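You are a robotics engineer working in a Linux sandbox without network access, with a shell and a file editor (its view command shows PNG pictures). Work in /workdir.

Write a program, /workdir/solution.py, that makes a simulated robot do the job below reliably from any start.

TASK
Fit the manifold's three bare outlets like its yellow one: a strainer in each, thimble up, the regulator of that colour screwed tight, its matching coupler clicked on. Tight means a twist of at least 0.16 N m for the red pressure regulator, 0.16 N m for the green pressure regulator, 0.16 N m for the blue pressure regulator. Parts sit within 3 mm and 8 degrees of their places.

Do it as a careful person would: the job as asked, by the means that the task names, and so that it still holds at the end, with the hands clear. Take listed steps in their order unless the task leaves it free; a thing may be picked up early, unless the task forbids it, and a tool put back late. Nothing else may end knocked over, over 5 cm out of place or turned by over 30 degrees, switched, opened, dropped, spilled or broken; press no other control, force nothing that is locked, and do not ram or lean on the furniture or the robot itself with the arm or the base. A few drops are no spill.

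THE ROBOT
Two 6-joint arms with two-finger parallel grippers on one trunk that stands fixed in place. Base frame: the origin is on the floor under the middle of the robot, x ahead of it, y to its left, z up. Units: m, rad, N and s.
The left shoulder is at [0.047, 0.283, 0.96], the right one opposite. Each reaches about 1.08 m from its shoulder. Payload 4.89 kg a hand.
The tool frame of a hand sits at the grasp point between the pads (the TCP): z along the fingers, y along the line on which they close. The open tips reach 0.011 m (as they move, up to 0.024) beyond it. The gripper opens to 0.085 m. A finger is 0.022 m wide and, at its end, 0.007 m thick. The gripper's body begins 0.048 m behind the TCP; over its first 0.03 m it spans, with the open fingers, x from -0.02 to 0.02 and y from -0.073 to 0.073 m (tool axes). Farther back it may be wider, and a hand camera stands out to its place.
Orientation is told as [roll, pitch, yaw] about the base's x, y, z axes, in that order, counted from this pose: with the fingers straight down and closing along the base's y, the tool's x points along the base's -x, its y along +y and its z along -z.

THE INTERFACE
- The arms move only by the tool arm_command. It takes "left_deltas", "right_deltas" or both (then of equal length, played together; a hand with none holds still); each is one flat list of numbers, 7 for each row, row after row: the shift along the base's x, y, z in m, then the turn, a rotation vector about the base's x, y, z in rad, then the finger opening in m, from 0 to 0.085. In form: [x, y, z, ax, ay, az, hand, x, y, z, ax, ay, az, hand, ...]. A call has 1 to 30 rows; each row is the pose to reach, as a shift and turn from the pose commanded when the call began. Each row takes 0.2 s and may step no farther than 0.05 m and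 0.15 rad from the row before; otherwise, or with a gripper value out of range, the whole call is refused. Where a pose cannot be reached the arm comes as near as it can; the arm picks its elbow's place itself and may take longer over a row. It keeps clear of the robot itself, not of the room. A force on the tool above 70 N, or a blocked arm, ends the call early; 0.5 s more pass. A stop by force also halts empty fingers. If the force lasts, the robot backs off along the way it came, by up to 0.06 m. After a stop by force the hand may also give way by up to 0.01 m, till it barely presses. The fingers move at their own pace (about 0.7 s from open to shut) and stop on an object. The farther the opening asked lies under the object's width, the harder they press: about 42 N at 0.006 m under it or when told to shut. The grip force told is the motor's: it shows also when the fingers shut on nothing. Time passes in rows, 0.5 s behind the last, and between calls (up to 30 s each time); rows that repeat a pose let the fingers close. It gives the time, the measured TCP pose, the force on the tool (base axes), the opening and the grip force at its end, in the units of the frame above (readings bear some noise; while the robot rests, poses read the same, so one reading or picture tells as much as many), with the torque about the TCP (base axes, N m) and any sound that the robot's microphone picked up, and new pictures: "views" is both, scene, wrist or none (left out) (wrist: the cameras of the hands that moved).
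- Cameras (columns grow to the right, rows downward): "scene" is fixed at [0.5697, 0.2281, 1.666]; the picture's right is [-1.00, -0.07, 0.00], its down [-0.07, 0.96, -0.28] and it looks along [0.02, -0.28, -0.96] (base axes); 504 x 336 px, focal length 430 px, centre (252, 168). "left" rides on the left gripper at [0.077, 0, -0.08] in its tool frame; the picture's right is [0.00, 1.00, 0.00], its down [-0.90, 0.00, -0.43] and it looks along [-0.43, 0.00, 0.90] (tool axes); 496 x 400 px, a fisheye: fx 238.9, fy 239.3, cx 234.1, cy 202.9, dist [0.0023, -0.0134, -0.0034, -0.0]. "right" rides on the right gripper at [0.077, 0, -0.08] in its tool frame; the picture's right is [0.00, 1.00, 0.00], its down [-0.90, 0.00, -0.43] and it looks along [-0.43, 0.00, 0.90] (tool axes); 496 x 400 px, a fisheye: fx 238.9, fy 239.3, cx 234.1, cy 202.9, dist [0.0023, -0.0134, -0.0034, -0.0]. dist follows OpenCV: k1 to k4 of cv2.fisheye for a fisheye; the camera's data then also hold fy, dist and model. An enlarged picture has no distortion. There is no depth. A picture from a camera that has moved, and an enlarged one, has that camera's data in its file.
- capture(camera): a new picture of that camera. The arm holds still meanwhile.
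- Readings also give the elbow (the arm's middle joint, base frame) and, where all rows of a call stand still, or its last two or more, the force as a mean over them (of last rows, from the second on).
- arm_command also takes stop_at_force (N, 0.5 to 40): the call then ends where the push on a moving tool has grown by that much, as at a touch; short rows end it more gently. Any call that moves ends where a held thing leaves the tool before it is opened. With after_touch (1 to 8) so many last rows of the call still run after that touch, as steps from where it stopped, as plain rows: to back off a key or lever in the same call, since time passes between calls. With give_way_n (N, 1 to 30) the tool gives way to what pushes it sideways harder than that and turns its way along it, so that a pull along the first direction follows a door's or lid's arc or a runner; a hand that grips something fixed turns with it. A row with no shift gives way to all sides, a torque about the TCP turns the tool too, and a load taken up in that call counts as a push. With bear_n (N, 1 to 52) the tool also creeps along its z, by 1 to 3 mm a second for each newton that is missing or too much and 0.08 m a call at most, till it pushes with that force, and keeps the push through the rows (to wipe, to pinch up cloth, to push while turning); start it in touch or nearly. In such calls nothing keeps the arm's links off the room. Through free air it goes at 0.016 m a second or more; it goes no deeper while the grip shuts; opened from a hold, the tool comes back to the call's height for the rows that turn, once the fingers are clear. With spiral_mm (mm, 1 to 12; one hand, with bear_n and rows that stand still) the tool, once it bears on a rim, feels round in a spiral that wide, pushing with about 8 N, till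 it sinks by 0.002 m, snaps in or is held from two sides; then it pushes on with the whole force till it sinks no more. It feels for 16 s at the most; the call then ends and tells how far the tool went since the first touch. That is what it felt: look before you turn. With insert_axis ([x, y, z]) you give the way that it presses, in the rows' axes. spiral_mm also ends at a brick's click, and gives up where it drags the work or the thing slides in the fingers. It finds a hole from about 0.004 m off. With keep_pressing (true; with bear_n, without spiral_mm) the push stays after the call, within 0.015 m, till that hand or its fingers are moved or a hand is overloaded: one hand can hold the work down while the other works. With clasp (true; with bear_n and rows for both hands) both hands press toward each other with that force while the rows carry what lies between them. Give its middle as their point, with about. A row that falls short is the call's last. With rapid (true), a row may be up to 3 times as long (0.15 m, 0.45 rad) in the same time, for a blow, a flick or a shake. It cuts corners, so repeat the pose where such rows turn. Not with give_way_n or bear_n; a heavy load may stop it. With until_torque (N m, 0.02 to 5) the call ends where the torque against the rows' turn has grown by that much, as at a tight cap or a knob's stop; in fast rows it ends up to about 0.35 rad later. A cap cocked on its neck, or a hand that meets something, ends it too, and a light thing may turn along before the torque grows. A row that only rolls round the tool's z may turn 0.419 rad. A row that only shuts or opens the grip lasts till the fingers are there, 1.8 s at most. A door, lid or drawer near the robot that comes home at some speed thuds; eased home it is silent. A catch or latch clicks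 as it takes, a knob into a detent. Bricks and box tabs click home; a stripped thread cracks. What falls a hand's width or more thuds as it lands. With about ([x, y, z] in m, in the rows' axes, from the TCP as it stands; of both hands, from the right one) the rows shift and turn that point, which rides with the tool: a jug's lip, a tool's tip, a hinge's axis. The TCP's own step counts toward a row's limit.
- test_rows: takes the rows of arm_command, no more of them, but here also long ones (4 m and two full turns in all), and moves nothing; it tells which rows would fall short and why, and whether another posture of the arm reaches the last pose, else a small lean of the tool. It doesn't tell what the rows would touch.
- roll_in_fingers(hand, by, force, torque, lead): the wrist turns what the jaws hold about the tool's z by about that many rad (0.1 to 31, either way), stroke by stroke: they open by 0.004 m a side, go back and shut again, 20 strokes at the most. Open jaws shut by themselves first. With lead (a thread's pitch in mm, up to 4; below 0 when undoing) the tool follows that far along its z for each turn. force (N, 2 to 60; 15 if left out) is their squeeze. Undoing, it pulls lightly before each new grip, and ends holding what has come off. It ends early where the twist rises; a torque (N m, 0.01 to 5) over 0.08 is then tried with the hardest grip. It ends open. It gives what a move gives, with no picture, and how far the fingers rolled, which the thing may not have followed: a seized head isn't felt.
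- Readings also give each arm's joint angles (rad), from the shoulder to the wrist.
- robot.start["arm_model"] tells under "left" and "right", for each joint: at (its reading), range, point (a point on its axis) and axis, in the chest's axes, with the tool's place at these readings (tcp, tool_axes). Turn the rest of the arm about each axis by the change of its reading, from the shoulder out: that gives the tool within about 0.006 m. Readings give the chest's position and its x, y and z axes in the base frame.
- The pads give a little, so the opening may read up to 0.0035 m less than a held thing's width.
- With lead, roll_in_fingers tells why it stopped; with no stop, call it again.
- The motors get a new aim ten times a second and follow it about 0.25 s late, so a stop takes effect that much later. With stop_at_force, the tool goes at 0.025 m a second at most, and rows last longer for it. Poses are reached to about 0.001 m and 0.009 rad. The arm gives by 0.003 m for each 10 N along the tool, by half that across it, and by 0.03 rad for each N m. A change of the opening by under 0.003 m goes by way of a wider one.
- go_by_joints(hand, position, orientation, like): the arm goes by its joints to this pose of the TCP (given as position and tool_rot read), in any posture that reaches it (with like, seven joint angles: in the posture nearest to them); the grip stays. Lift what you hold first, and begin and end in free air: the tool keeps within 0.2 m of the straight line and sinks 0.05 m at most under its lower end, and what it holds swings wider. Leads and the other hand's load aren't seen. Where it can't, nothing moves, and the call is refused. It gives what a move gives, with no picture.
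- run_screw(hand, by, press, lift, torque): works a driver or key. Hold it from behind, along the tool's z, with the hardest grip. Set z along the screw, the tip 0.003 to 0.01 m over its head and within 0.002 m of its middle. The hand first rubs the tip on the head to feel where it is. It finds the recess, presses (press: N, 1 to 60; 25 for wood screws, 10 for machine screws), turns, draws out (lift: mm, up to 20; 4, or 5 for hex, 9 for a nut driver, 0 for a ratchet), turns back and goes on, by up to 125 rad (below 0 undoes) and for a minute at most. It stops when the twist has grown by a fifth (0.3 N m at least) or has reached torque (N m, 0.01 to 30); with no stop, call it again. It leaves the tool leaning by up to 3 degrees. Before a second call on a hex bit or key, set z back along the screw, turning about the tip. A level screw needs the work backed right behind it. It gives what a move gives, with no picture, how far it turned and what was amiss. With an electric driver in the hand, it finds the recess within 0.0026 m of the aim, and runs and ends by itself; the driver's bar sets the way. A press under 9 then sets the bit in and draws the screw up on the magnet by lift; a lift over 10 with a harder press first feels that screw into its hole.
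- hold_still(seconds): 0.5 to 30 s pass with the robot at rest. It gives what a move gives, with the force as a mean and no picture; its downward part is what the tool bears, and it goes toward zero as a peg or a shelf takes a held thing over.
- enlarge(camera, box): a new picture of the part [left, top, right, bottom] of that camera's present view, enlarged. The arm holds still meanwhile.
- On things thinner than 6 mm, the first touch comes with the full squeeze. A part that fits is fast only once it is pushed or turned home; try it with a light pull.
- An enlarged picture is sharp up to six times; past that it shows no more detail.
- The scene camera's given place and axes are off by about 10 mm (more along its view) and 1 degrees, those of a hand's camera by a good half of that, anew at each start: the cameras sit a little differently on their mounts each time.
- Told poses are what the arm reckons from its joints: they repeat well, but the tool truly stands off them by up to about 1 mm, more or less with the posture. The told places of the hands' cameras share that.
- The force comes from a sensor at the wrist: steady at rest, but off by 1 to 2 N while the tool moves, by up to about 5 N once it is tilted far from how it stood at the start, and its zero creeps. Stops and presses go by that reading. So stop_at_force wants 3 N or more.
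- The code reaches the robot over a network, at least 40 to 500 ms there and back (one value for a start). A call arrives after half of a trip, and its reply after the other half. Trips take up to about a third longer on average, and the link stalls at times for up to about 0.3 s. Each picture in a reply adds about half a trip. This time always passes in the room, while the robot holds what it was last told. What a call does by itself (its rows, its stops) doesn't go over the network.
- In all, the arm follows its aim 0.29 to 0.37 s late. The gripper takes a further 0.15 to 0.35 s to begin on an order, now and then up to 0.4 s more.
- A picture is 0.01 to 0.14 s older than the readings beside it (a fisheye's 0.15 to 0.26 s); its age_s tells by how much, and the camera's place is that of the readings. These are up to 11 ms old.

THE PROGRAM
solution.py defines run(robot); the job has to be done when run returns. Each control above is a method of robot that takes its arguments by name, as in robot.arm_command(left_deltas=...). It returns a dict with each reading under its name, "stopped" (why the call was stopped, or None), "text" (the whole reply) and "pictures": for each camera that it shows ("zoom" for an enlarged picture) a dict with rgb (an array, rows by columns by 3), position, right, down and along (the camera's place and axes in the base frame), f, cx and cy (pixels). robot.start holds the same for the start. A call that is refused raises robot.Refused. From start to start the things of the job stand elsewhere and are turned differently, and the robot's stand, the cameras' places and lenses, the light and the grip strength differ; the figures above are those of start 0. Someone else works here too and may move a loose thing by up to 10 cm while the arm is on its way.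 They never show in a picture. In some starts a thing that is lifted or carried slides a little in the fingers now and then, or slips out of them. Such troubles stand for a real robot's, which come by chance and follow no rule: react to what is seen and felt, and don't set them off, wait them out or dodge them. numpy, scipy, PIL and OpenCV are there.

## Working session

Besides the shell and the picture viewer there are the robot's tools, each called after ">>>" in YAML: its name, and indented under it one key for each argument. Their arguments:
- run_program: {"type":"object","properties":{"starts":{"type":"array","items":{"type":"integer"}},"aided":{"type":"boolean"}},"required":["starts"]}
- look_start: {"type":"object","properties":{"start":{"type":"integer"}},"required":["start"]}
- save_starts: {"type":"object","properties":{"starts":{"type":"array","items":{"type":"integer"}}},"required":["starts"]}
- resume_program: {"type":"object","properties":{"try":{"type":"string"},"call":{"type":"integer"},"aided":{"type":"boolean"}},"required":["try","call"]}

Start 0 reads:
time_s: 0.0
left_position: [0.5048, 0.2444, 1.1316]
left_tool_rot: [0.0, -0.002, 0.002]
left_force: [0.0, 0.0, 0.0]
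left_wrist_torque: [0.0, 0.0, 0.0]
left_width: 0.0852
left_finger_force: 0.0
left_joint angles: [0.093, -0.079, 0.0, 1.676, 1.597, 1.571, 0.094]
left_elbow: [0.0261, 0.416, 1.3839]
right_position: [0.5225, -0.2022, 1.0459]
right_tool_rot: [0.0, -0.002, 0.004]
right_force: [0.0, 0.0, 0.0]
right_wrist_torque: [0.0, 0.0, 0.0]
right_width: 0.0852
right_finger_force: 0.1
right_joint angles: [0.175, 0.031, 0.0, 1.791, 1.822, 1.571, 0.173]
right_elbow: [0.072, -0.4109, 1.3851]
chest position: [0.0, 0.0001, 0.9599]
chest axes: [[1.0, -0.0002, 0.0], [0.0002, 1.0, 0.0], [0.0, 0.0, 1.0]]
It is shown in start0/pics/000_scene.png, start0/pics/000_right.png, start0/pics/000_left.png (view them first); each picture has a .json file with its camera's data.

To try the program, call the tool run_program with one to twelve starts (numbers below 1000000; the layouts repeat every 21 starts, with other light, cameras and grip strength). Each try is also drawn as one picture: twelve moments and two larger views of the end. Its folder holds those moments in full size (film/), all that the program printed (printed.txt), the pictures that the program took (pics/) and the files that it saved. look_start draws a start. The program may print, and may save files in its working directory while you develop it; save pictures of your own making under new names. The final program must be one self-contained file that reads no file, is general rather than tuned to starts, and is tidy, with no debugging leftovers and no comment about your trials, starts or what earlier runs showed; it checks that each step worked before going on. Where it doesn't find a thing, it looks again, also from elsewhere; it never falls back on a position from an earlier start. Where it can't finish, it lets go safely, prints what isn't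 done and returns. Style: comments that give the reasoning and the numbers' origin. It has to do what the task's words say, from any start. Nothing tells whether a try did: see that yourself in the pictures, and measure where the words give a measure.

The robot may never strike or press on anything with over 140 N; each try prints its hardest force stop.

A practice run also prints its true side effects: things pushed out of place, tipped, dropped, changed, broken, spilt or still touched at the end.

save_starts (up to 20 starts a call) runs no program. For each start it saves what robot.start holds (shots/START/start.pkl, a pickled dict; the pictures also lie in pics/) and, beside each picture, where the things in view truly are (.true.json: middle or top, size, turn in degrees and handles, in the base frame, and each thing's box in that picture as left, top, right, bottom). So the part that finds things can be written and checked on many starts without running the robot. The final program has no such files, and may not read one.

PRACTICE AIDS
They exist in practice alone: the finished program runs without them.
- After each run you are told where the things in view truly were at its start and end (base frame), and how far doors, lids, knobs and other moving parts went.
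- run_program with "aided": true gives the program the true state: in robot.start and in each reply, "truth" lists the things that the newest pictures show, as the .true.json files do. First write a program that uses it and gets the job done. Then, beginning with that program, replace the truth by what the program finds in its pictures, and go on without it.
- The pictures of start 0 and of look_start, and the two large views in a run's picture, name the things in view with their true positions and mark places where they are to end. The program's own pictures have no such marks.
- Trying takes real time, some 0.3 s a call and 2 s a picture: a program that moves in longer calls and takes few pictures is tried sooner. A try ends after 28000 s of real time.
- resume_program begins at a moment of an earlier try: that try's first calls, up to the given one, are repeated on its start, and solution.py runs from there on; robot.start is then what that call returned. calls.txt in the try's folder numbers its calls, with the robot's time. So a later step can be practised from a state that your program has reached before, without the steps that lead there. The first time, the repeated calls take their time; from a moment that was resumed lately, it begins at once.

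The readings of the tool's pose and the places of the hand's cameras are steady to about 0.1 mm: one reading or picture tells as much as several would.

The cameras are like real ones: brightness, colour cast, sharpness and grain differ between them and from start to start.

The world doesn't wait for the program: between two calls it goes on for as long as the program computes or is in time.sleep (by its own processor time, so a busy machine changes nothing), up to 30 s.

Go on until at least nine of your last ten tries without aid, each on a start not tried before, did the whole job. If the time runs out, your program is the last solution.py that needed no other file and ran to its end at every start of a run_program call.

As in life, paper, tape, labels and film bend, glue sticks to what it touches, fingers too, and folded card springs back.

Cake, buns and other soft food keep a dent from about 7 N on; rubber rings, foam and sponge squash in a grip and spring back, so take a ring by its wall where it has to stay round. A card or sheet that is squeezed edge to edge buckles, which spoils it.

```bash
cd /workdir; ls -laR . | head -50; cat start0/pics/*.json; nproc; free -g; python3 -c "import cv2, scipy, numpy; print(cv2.__version__, scipy.__version__, numpy.__version__)"
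```

```text
.:
total 16
drwxr-xr-x  4 agent agent 4096 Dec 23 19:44 .
drwxr-xr-x 22 root  root  4096 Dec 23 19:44 ..
drwxr-xr-x  2 agent agent 4096 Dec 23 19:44 pics
drwxr-xr-x  3 agent agent 4096 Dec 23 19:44 start0

./pics:
total 8
drwxr-xr-x 2 agent agent 4096 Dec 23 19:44 .
drwxr-xr-x 4 agent agent 4096 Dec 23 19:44 ..

./start0:
total 12
drwxr-xr-x 3 agent agent 4096 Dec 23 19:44 .
drwxr-xr-x 4 agent agent 4096 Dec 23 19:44 ..
drwxr-xr-x 2 agent agent 4096 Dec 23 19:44 pics

./start0/pics:
total 876
drwxr-xr-x 2 agent agent   4096 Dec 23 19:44 .
drwxr-xr-x 3 agent agent   4096 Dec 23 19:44 ..
-rw-r--r-- 1 agent agent    272 Jan  1  1970 000_left.json
-rw-r--r-- 1 agent agent 320268 Jan  1  1970 000_left.png
-rw-r--r-- 1 agent agent    271 Jan  1  1970 000_right.json
-rw-r--r-- 1 agent agent 261619 Jan  1  1970 000_right.png
-rw-r--r-- 1 agent agent    197 Jan  1  1970 000_scene.json
-rw-r--r-- 1 agent agent 290242 Jan  1  1970 000_scene.png
{"position": [0.4279, 0.2442, 1.2115], "right": [0.0005, 1.0, -0.0002], "down": [0.9023, -0.0004, 0.4312], "along": [0.4312, -0.0004, -0.9023], "f": 238.9, "cx": 234.1, "cy": 202.9, "fy": 239.3, "dist": [0.0023, -0.0134, -0.0034, -0.0], "model": "fisheye", "age_s": 0.181}{"position": [0.4456, -0.2025, 1.1264], "right": [-0.0015, 1.0, 0.0002], "down": [0.9021, 0.0013, 0.4315], "along": [0.4315, 0.0008, -0.9021], "f": 238.9, "cx": 234.1, "cy": 202.9, "fy": 239.3, "dist": [0.0023, -0.0134, -0.0034, -0.0], "model": "fisheye", "age_s": 0.182}{"position": [0.5697, 0.2281, 1.666], "right": [-0.9972, -0.0747, 0.0], "down": [-0.0717, 0.9563, -0.2833], "along": [0.0212, -0.2825, -0.959], "f": 430.0, "cx": 252.0, "cy": 168.0, "age_s": 0.021}2
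               total        used        free      shared  buff/cache   available
Mem:               3           0           3           0           0           3
Swap:              0           0           0
4.12.0 1.16.1 2.3.5
```

View /workdir/start0/pics/000_scene.png

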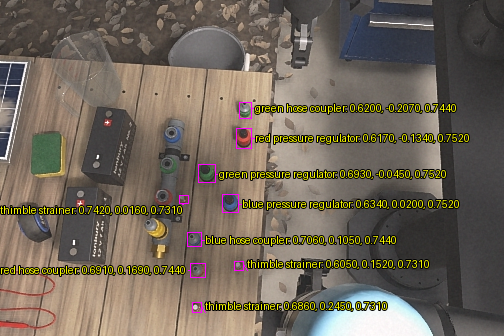

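View /workdir/start0/pics/000_right.png

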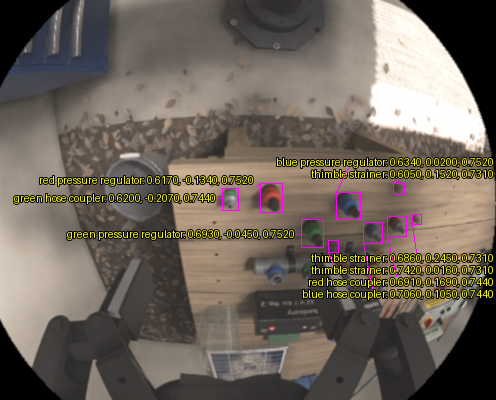

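View /workdir/start0/pics/000_left.png

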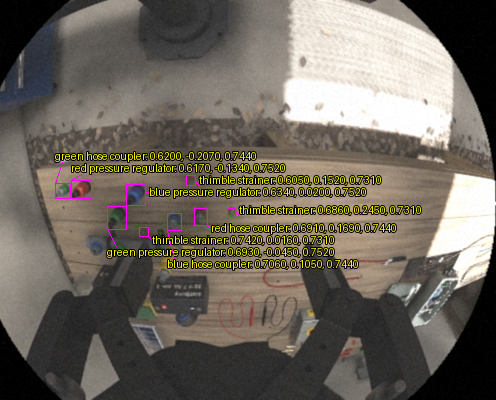

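>>> save_starts:
  starts: [0,1,2,3,4,5,6,7,8,9]

```text
shots/0: start.pkl, pics/000_scene.true.json, pics/000_right.true.json, pics/000_left.true.json
shots/1: start.pkl, pics/000_scene.true.json, pics/000_right.true.json, pics/000_left.true.json
shots/2: start.pkl, pics/000_scene.true.json, pics/000_right.true.json, pics/000_left.true.json
shots/3: start.pkl, pics/000_scene.true.json, pics/000_right.true.json, pics/000_left.true.json
shots/4: start.pkl, pics/000_scene.true.json, pics/000_right.true.json, pics/000_left.true.json
shots/5: start.pkl, pics/000_scene.true.json, pics/000_right.true.json, pics/000_left.true.json
shots/6: start.pkl, pics/000_scene.true.json, pics/000_right.true.json, pics/000_left.true.json
shots/7: start.pkl, pics/000_scene.true.json, pics/000_right.true.json, pics/000_left.true.json
shots/8: start.pkl, pics/000_scene.true.json, pics/000_right.true.json, pics/000_left.true.json
shots/9: start.pkl, pics/000_scene.true.json, pics/000_right.true.json, pics/000_left.true.json
```

>>> look_start:
  start: 1

```text
time_s: 0.0
left_position: [0.553, 0.3021, 1.0374]
left_tool_rot: [0.0, 0.0, 0.0]
left_force: [0.0, 0.0, 0.0]
left_wrist_torque: [0.0, 0.0, 0.0]
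left_width: 0.0852
left_finger_force: 0.0
left_joint angles: [-0.033, 0.026, 0.0, 1.817, 1.843, 1.571, -0.033]
left_elbow: [0.072, 0.4131, 1.3851]
right_position: [0.5374, -0.1592, 1.1045]
right_tool_rot: [0.001, -0.002, -0.002]
right_force: [0.0, 0.0, 0.0]
right_wrist_torque: [0.0, 0.0, 0.0]
right_width: 0.0852
right_finger_force: 0.0
right_joint angles: [0.251, 0.087, 0.0, 1.578, 1.667, 1.571, 0.251]
right_elbow: [0.0941, -0.4039, 1.383]
chest position: [0.0, -0.0001, 0.96]
chest axes: [[1.0, -0.0002, 0.0], [0.0002, 1.0, 0.0], [0.0, 0.0, 1.0]]
pictures: runs/002_start1/pics/000_scene.png, runs/002_start1/pics/000_right.png, runs/002_start1/pics/000_left.png
```

```bash
cd /workdir; ls -R shots/0; cat shots/0/pics/000_scene.true.json; echo; python3 -c "
import pickle
d=pickle.load(open('shots/0/start.pkl','rb'))
for k,v in d.items():
    if k=='pictures':
        for c,p in v.items(): print(c,{a:(b if a!='rgb' else b.shape) for a,b in p.items()})
    else: print(k,':',v)
"
```

```text
shots/0:
pics
start.pkl

shots/0/pics:
000_left.json
000_left.png
000_left.true.json
000_right.json
000_right.png
000_right.true.json
000_scene.json
000_scene.png
000_scene.true.json
{"time_s": 0.0, "things": [{"name": "thimble strainer", "centre": [0.686, 0.245, 0.731], "size": [0.019, 0.019, 0.022], "yaw": 5.0, "tilt": 0, "foot_top_z": [0.72, 0.742], "box": [192, 302, 201, 312]}, {"name": "thimble strainer", "centre": [0.742, 0.016, 0.731], "size": [0.019, 0.019, 0.022], "yaw": -27.0, "tilt": 0, "foot_top_z": [0.72, 0.742], "box": [179, 195, 188, 203]}, {"name": "thimble strainer", "centre": [0.605, 0.152, 0.731], "size": [0.019, 0.019, 0.022], "yaw": -29.0, "tilt": 0, "foot_top_z": [0.72, 0.742], "box": [234, 261, 243, 270]}, {"name": "red pressure regulator", "centre": [0.617, -0.134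, 0.752], "size": [0.035, 0.035, 0.064], "yaw": -59.0, "tilt": 0, "foot_top_z": [0.72, 0.785], "box": [236, 128, 251, 148]}, {"name": "red hose coupler", "centre": [0.691, 0.169, 0.744], "size": [0.028, 0.028, 0.049], "yaw": 37.0, "tilt": 0, "foot_top_z": [0.72, 0.769], "box": [190, 263, 205, 277]}, {"name": "green pressure regulator", "centre": [0.693, -0.045, 0.752], "size": [0.035, 0.035, 0.064], "yaw": -22.0, "tilt": 0, "foot_top_z": [0.72, 0.785], "box": [198, 164, 215, 182]}, {"name": "green hose coupler", "centre": [0.62, -0.207, 0.744], "size": [0.028, 0.028, 0.049], "yaw": 42.0, "tilt": 0, "foot_top_z": [0.72, 0.769], "box": [239, 102, 251, 118]}, {"name": "blue pressure regulator", "centre": [0.634, 0.02, 0.752], "size": [0.035, 0.035, 0.064], "yaw": -19.0, "tilt": 0, "foot_top_z": [0.72, 0.785], "box": [222, 194, 238, 212]}, {"name": "blue hose coupler", "centre": [0.706, 0.105, 0.744], "size": [0.028, 0.028, 0.049], "yaw": -174.0, "tilt": 0, "foot_top_z": [0.72, 0.769], "box": [187, 232, 201, 246]}]}
stopped : None
text : time_s: 0.0
left_position: [0.5048, 0.2444, 1.1316]
left_tool_rot: [0.0, -0.002, 0.002]
left_force: [0.0, 0.0, 0.0]
left_wrist_torque: [0.0, 0.0, 0.0]
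left_width: 0.0852
left_finger_force: 0.0
left_joint angles: [0.093, -0.079, 0.0, 1.676, 1.597, 1.571, 0.094]
left_elbow: [0.0261, 0.416, 1.3839]
right_position: [0.5225, -0.2022, 1.0459]
right_tool_rot: [0.0, -0.002, 0.004]
right_force: [0.0, 0.0, 0.0]
right_wrist_torque: [0.0, 0.0, 0.0]
right_width: 0.0852
right_finger_force: 0.1
right_joint angles: [0.175, 0.031, 0.0, 1.791, 1.822, 1.571, 0.173]
right_elbow: [0.072, -0.4109, 1.3851]
chest position: [0.0, 0.0001, 0.9599]
chest axes: [[1.0, -0.0002, 0.0], [0.0002, 1.0, 0.0], [0.0, 0.0, 1.0]]
time_s : 0.0
left_position : [0.5048, 0.2444, 1.1316]
left_tool_rot : [0.0, -0.002, 0.002]
left_force : [0.0, 0.0, 0.0]
left_wrist_torque : [0.0, 0.0, 0.0]
left_width : 0.0852
left_finger_force : 0.0
left_joint angles : [0.093, -0.079, 0.0, 1.676, 1.597, 1.571, 0.094]
left_elbow : [0.0261, 0.416, 1.3839]
right_position : [0.5225, -0.2022, 1.0459]
right_tool_rot : [0.0, -0.002, 0.004]
right_force : [0.0, 0.0, 0.0]
right_wrist_torque : [0.0, 0.0, 0.0]
right_width : 0.0852
right_finger_force : 0.1
right_joint angles : [0.175, 0.031, 0.0, 1.791, 1.822, 1.571, 0.173]
right_elbow : [0.072, -0.4109, 1.3851]
chest position : [0.0, 0.0001, 0.9599]
chest axes : [[1.0, -0.0002, 0.0], [0.0002, 1.0, 0.0], [0.0, 0.0, 1.0]]
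scene {'position': array([0.5697, 0.2281, 1.666 ]), 'right': array([-0.9972, -0.0747,  0.    ]), 'down': array([-0.0717,  0.9563, -0.2833]), 'along': array([ 0.0212, -0.2825, -0.959 ]), 'f': 430.0, 'cx': 252.0, 'cy': 168.0, 'age_s': 0.021, 'rgb': (336, 504, 3)}
right {'position': array([ 0.4456, -0.2025,  1.1264]), 'right': array([-1.5e-03,  1.0e+00,  2.0e-04]), 'down': array([0.9021, 0.0013, 0.4315]), 'along': array([ 4.315e-01,  8.000e-04, -9.021e-01]), 'f': 238.9, 'cx': 234.1, 'cy': 202.9, 'fy': 239.3, 'dist': array([ 0.0023, -0.0134, -0.0034, -0.    ]), 'model': 'fisheye', 'age_s': 0.182, 'rgb': (400, 496, 3)}
left {'position': array([0.4279, 0.2442, 1.2115]), 'right': array([ 5.e-04,  1.e+00, -2.e-04]), 'down': array([ 9.023e-01, -4.000e-04,  4.312e-01]), 'along': array([ 4.312e-01, -4.000e-04, -9.023e-01]), 'f': 238.9, 'cx': 234.1, 'cy': 202.9, 'fy': 239.3, 'dist': array([ 0.0023, -0.0134, -0.0034, -0.    ]), 'model': 'fisheye', 'age_s': 0.181, 'rgb': (400, 496, 3)}
arm_model : {'left': {'at': [0.09215, -0.07819, 0.0, 1.67482, 1.59785, 1.5708, 0.09338], 'range': [[-2.96706, 2.96706], [-1.65806, 1.95477], [0.0, 0.0], [0.03491, 2.86234], [-1.15192, 4.76475], [-2.96706, 2.96706], [-3.05433, 3.05433]], 'point': [[0.06, 0.42, 0.0], [0.0473, 0.2826, 0.0], [0.0473, 0.2826, 0.0], [0.0263, 0.4161, 0.4237], [0.4165, 0.38, 0.4136], [0.4048, 0.2536, 0.4136], [0.5045, 0.2444, 0.3137]], 'axis': [[0.0, 0.0, -1.0], [0.092, 0.9958, 0.0], [0.0, 0.0, 0.0], [0.092, 0.9958, 0.0], [-0.092, -0.9958, 0.0], [0.9958, -0.092, 0.0011], [-0.0011, 0.0001, 1.0]], 'slides': [False, False, False, False, False, False, False], 'tcp': [0.5047, 0.2444, 0.1716], 'tool_axes': [[-1.0, -0.0013, -0.0011], [-0.0013, 1.0, -0.0001], [0.0011, -0.0001, -1.0]]}, 'right': {'at': [0.17523, 0.03107, 0.0, 1.79018, 1.82282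, 1.57097, 0.17209], 'range': [[-2.96706, 2.96706], [-1.65806, 1.95477], [0.0, 0.0], [0.03491, 2.86234], [-1.15192, 4.76475], [-2.96706, 2.96706], [-3.05433, 3.05433]], 'point': [[0.06, -0.42, 0.0], [0.0359, -0.2841, 0.0], [0.0359, -0.2841, 0.0], [0.0718, -0.4108, 0.4248], [0.4457, -0.3446, 0.3276], [0.4236, -0.2196, 0.3276], [0.5222, -0.2021, 0.2278]], 'axis': [[0.0, 0.0, 1.0], [-0.1743, 0.9847, 0.0], [0.0, 0.0, 0.0], [-0.1743, 0.9847, 0.0], [0.1743, -0.9847, 0.0], [-0.9847, -0.1743, -0.0015], [0.0015, 0.0001, -1.0]], 'slides': [False, False, False, False, False, False, False], 'tcp': [0.5224, -0.2021, 0.0857], 'tool_axes': [[-1.0, -0.0031, -0.0015], [-0.0031, 1.0, 0.0001], [0.0015, 0.0001, -1.0]]}}
```

```bash
cd /workdir; python3 -c "
import pickle,cv2,numpy as np
ims=[]
for s in range(10):
    d=pickle.load(open(f'shots/{s}/start.pkl','rb'))
    ims.append(d['pictures']['scene']['rgb'])
    print(s,{a:(b if a!='rgb' else b.shape) for a,b in d['pictures']['scene'].items()})
    print('   ',{a:(b if a!='rgb' else b.shape) for a,b in d['pictures']['right'].items()})
ims=[cv2.resize(i,(504,336)) for i in ims]
m=np.vstack([np.hstack(ims[i:i+3]) for i in (0,3,6)])
cv2.imwrite('pics/m.png',m[:,:,::-1])
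"
```

```text
0 {'position': array([0.5697, 0.2281, 1.666 ]), 'right': array([-0.9972, -0.0747,  0.    ]), 'down': array([-0.0717,  0.9563, -0.2833]), 'along': array([ 0.0212, -0.2825, -0.959 ]), 'f': 430.0, 'cx': 252.0, 'cy': 168.0, 'age_s': 0.021, 'rgb': (336, 504, 3)}
    {'position': array([ 0.4456, -0.2025,  1.1264]), 'right': array([-1.5e-03,  1.0e+00,  2.0e-04]), 'down': array([0.9021, 0.0013, 0.4315]), 'along': array([ 4.315e-01,  8.000e-04, -9.021e-01]), 'f': 238.9, 'cx': 234.1, 'cy': 202.9, 'fy': 239.3, 'dist': array([ 0.0023, -0.0134, -0.0034, -0.    ]), 'model': 'fisheye', 'age_s': 0.182, 'rgb': (400, 496, 3)}
1 {'position': array([0.343 , 0.1103, 1.6741]), 'right': array([-0.2131, -0.977 ,  0.    ]), 'down': array([-0.9002,  0.1963, -0.3887]), 'along': array([ 0.3798, -0.0828, -0.9214]), 'f': 387.1, 'cx': 252.0, 'cy': 168.0, 'age_s': 0.033, 'rgb': (336, 504, 3)}
    {'position': array([ 0.4602, -0.1592,  1.1852]), 'right': array([7.0e-04, 1.0e+00, 1.9e-03]), 'down': array([ 0.9021, -0.0014,  0.4316]), 'along': array([ 0.4316,  0.0014, -0.902 ]), 'f': 238.9, 'cx': 234.1, 'cy': 202.9, 'fy': 239.3, 'dist': array([ 0.0023, -0.0134, -0.0034, -0.    ]), 'model': 'fisheye', 'age_s': 0.183, 'rgb': (400, 496, 3)}
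2 {'position': array([0.9555, 0.1219, 1.6848]), 'right': array([-0.2626,  0.9649,  0.    ]), 'down': array([ 0.9157,  0.2492, -0.3153]), 'along': array([-0.3042, -0.0828, -0.949 ]), 'f': 395.0, 'cx': 252.0, 'cy': 168.0, 'age_s': 0.122, 'rgb': (336, 504, 3)}
    {'position': array([ 0.5771, -0.2579,  1.1794]), 'right': array([-2.0e-04,  1.0e+00,  1.1e-03]), 'down': array([ 9.028e-01, -3.000e-04,  4.302e-01]), 'along': array([ 0.4302,  0.001 , -0.9028]), 'f': 238.9, 'cx': 234.1, 'cy': 202.9, 'fy': 239.3, 'dist': array([ 0.0023, -0.0134, -0.0034, -0.    ]), 'model': 'fisheye', 'age_s': 0.202, 'rgb': (400, 496, 3)}
3 {'position': array([0.8265, 0.1158, 1.6739]), 'right': array([-0.3756,  0.9268,  0.    ]), 'down': array([ 0.8728,  0.3537, -0.3362]), 'along': array([-0.3116, -0.1263, -0.9418]), 'f': 384.1, 'cx': 252.0, 'cy': 168.0, 'age_s': 0.079, 'rgb': (336, 504, 3)}
    {'position': array([ 0.4293, -0.2431,  1.172 ]), 'right': array([ 6.0e-04,  1.0e+00, -2.1e-03]), 'down': array([9.028e-01, 3.000e-04, 4.300e-01]), 'along': array([ 0.43  , -0.0021, -0.9028]), 'f': 238.9, 'cx': 234.1, 'cy': 202.9, 'fy': 239.3, 'dist': array([ 0.0023, -0.0134, -0.0034, -0.    ]), 'model': 'fisheye', 'age_s': 0.198, 'rgb': (400, 496, 3)}
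4 {'position': array([0.5013, 0.0338, 1.7617]), 'right': array([-0.5211, -0.8535,  0.    ]), 'down': array([-0.8495,  0.5186, -0.0966]), 'along': array([ 0.0824, -0.0503, -0.9953]), 'f': 461.6, 'cx': 252.0, 'cy': 168.0, 'age_s': 0.119, 'rgb': (336, 504, 3)}
    {'position': array([ 0.496 , -0.2389,  1.144 ]), 'right': array([3.e-04, 1.e+00, 1.e-03]), 'down': array([ 9.025e-01, -8.000e-04,  4.307e-01]), 'along': array([ 4.307e-01,  8.000e-04, -9.025e-01]), 'f': 238.9, 'cx': 234.1, 'cy': 202.9, 'fy': 239.3, 'dist': array([ 0.0023, -0.0134, -0.0034, -0.    ]), 'model': 'fisheye', 'age_s': 0.176, 'rgb': (400, 496, 3)}
5 {'position': array([ 0.8369, -0.0657,  1.7322]), 'right': array([0.427 , 0.9043, 0.    ]), 'down': array([ 0.872 , -0.4118, -0.2646]), 'along': array([-0.2392,  0.113 , -0.9644]), 'f': 391.2, 'cx': 252.0, 'cy': 168.0, 'age_s': 0.116, 'rgb': (336, 504, 3)}
    {'position': array([ 0.4426, -0.2106,  1.2142]), 'right': array([ 7.e-04,  1.e+00, -0.e+00]), 'down': array([ 9.026e-01, -6.000e-04,  4.305e-01]), 'along': array([ 4.305e-01, -4.000e-04, -9.026e-01]), 'f': 238.9, 'cx': 234.1, 'cy': 202.9, 'fy': 239.3, 'dist': array([ 0.0023, -0.0134, -0.0034, -0.    ]), 'model': 'fisheye', 'age_s': 0.164, 'rgb': (400, 496, 3)}
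6 {'position': array([ 0.8381, -0.2761,  1.7071]), 'right': array([0.4403, 0.8978, 0.    ]), 'down': array([ 0.859 , -0.4213, -0.2909]), 'along': array([-0.2612,  0.1281, -0.9568]), 'f': 424.9, 'cx': 252.0, 'cy': 168.0, 'age_s': 0.045, 'rgb': (336, 504, 3)}
    {'position': array([ 0.385 , -0.4199,  1.112 ]), 'right': array([-2.e-04,  1.e+00,  9.e-04]), 'down': array([ 9.031e-01, -2.000e-04,  4.294e-01]), 'along': array([ 4.294e-01,  9.000e-04, -9.031e-01]), 'f': 238.9, 'cx': 234.1, 'cy': 202.9, 'fy': 239.3, 'dist': array([ 0.0023, -0.0134, -0.0034, -0.    ]), 'model': 'fisheye', 'age_s': 0.251, 'rgb': (400, 496, 3)}
7 {'position': array([ 0.715 , -0.1627,  1.7058]), 'right': array([0.8107, 0.5854, 0.    ]), 'down': array([ 0.5772, -0.7994, -0.1669]), 'along': array([-0.0977,  0.1353, -0.986 ]), 'f': 460.0, 'cx': 252.0, 'cy': 168.0, 'age_s': 0.048, 'rgb': (336, 504, 3)}
    {'position': array([ 0.5462, -0.2497,  1.1473]), 'right': array([9.0e-04, 1.0e+00, 1.2e-03]), 'down': array([ 0.9038, -0.0013,  0.4279]), 'along': array([ 4.279e-01,  7.000e-04, -9.038e-01]), 'f': 238.9, 'cx': 234.1, 'cy': 202.9, 'fy': 239.3, 'dist': array([ 0.0023, -0.0134, -0.0034, -0.    ]), 'model': 'fisheye', 'age_s': 0.221, 'rgb': (400, 496, 3)}
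8 {'position': array([0.6001, 0.0653, 1.7386]), 'right': array([-0.4476, -0.8942,  0.    ]), 'down': array([-0.8907,  0.4459, -0.0882]), 'along': array([ 0.0788, -0.0395, -0.9961]), 'f': 460.2, 'cx': 252.0, 'cy': 168.0, 'age_s': 0.062, 'rgb': (336, 504, 3)}
    {'position': array([ 0.453 , -0.1813,  1.1528]), 'right': array([-9.0e-04,  1.0e+00, -1.3e-03]), 'down': array([0.9023, 0.0014, 0.431 ]), 'along': array([ 4.310e-01, -8.000e-04, -9.023e-01]), 'f': 238.9, 'cx': 234.1, 'cy': 202.9, 'fy': 239.3, 'dist': array([ 0.0023, -0.0134, -0.0034, -0.    ]), 'model': 'fisheye', 'age_s': 0.225, 'rgb': (400, 496, 3)}
9 {'position': array([7.9840e-01, 1.1000e-03, 1.7066e+00]), 'right': array([0.3191, 0.9477, 0.    ]), 'down': array([ 0.9323, -0.3139, -0.1799]), 'along': array([-0.1705,  0.0574, -0.9837]), 'f': 417.1, 'cx': 252.0, 'cy': 168.0, 'age_s': 0.026, 'rgb': (336, 504, 3)}
    {'position': array([ 0.4907, -0.1702,  1.2001]), 'right': array([-0.e+00,  1.e+00,  7.e-04]), 'down': array([ 9.026e-01, -3.000e-04,  4.304e-01]), 'along': array([ 4.304e-01,  6.000e-04, -9.026e-01]), 'f': 238.9, 'cx': 234.1, 'cy': 202.9, 'fy': 239.3, 'dist': array([ 0.0023, -0.0134, -0.0034, -0.    ]), 'model': 'fisheye', 'age_s': 0.174, 'rgb': (400, 496, 3)}
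```

View /workdir/pics/m.png

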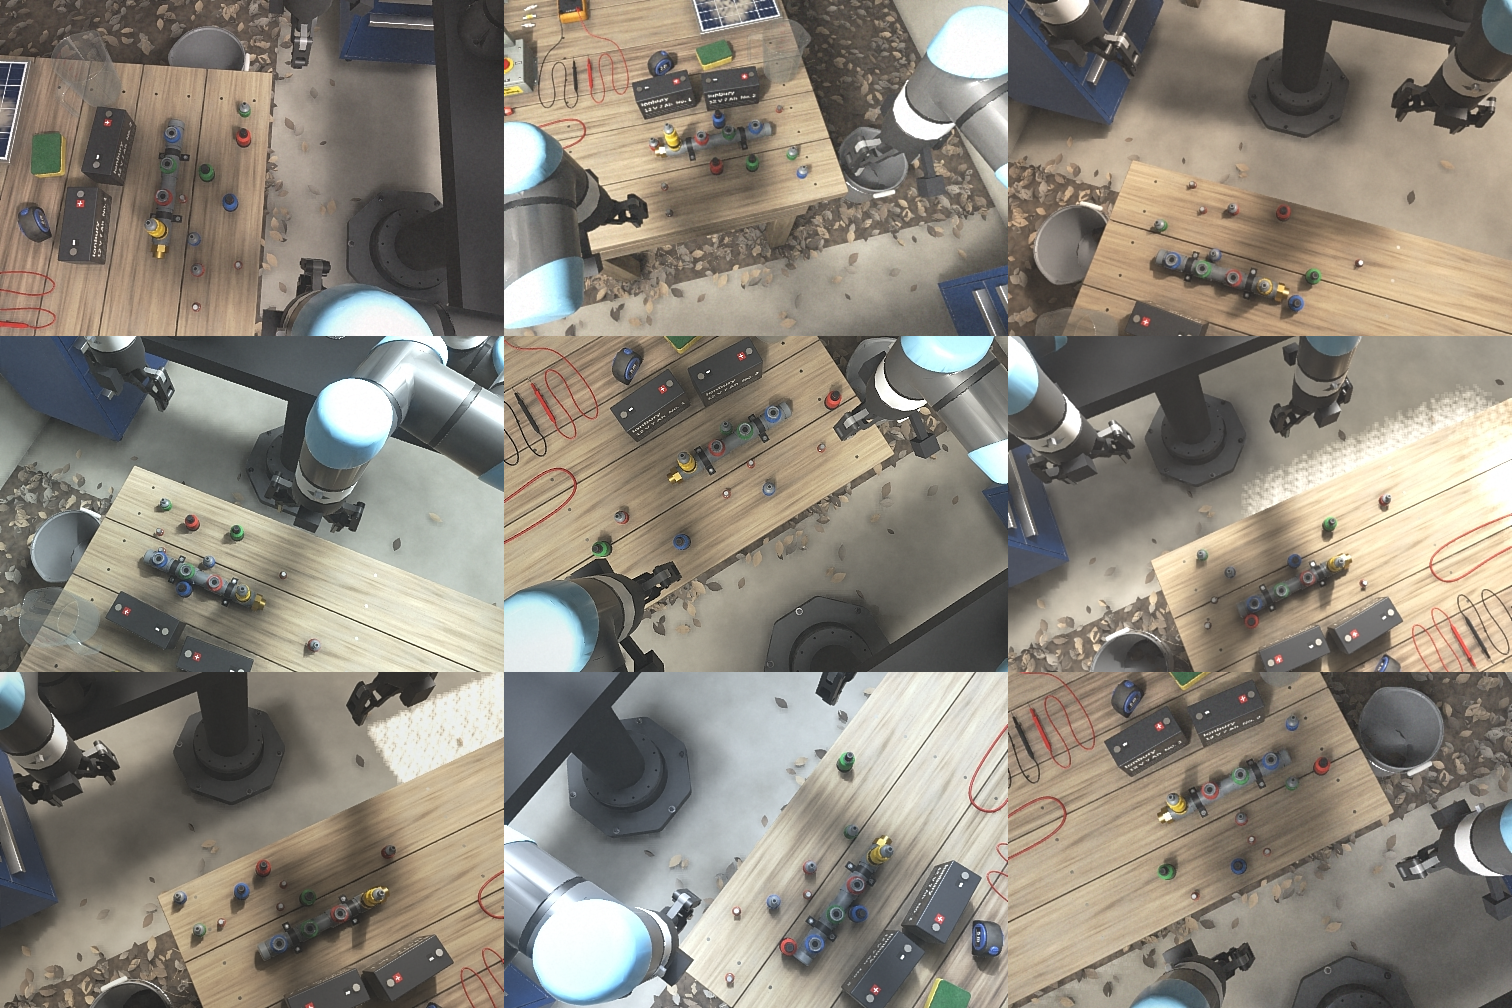

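>>> save_starts:
  starts: [10,11,12,13,14,15,16,17,18,19,20]

```text
shots/10: start.pkl, pics/000_scene.true.json, pics/000_right.true.json, pics/000_left.true.json
shots/11: start.pkl, pics/000_scene.true.json, pics/000_right.true.json, pics/000_left.true.json
shots/12: start.pkl, pics/000_scene.true.json, pics/000_right.true.json, pics/000_left.true.json
shots/13: start.pkl, pics/000_scene.true.json, pics/000_right.true.json, pics/000_left.true.json
shots/14: start.pkl, pics/000_scene.true.json, pics/000_right.true.json, pics/000_left.true.json
shots/15: start.pkl, pics/000_scene.true.json, pics/000_right.true.json, pics/000_left.true.json
shots/16: start.pkl, pics/000_scene.true.json, pics/000_right.true.json, pics/000_left.true.json
shots/17: start.pkl, pics/000_scene.true.json, pics/000_right.true.json, pics/000_left.true.json
shots/18: start.pkl, pics/000_scene.true.json, pics/000_right.true.json, pics/000_left.true.json
shots/19: start.pkl, pics/000_scene.true.json, pics/000_right.true.json, pics/000_left.true.json
shots/20: start.pkl, pics/000_scene.true.json, pics/000_right.true.json, pics/000_left.true.json
```

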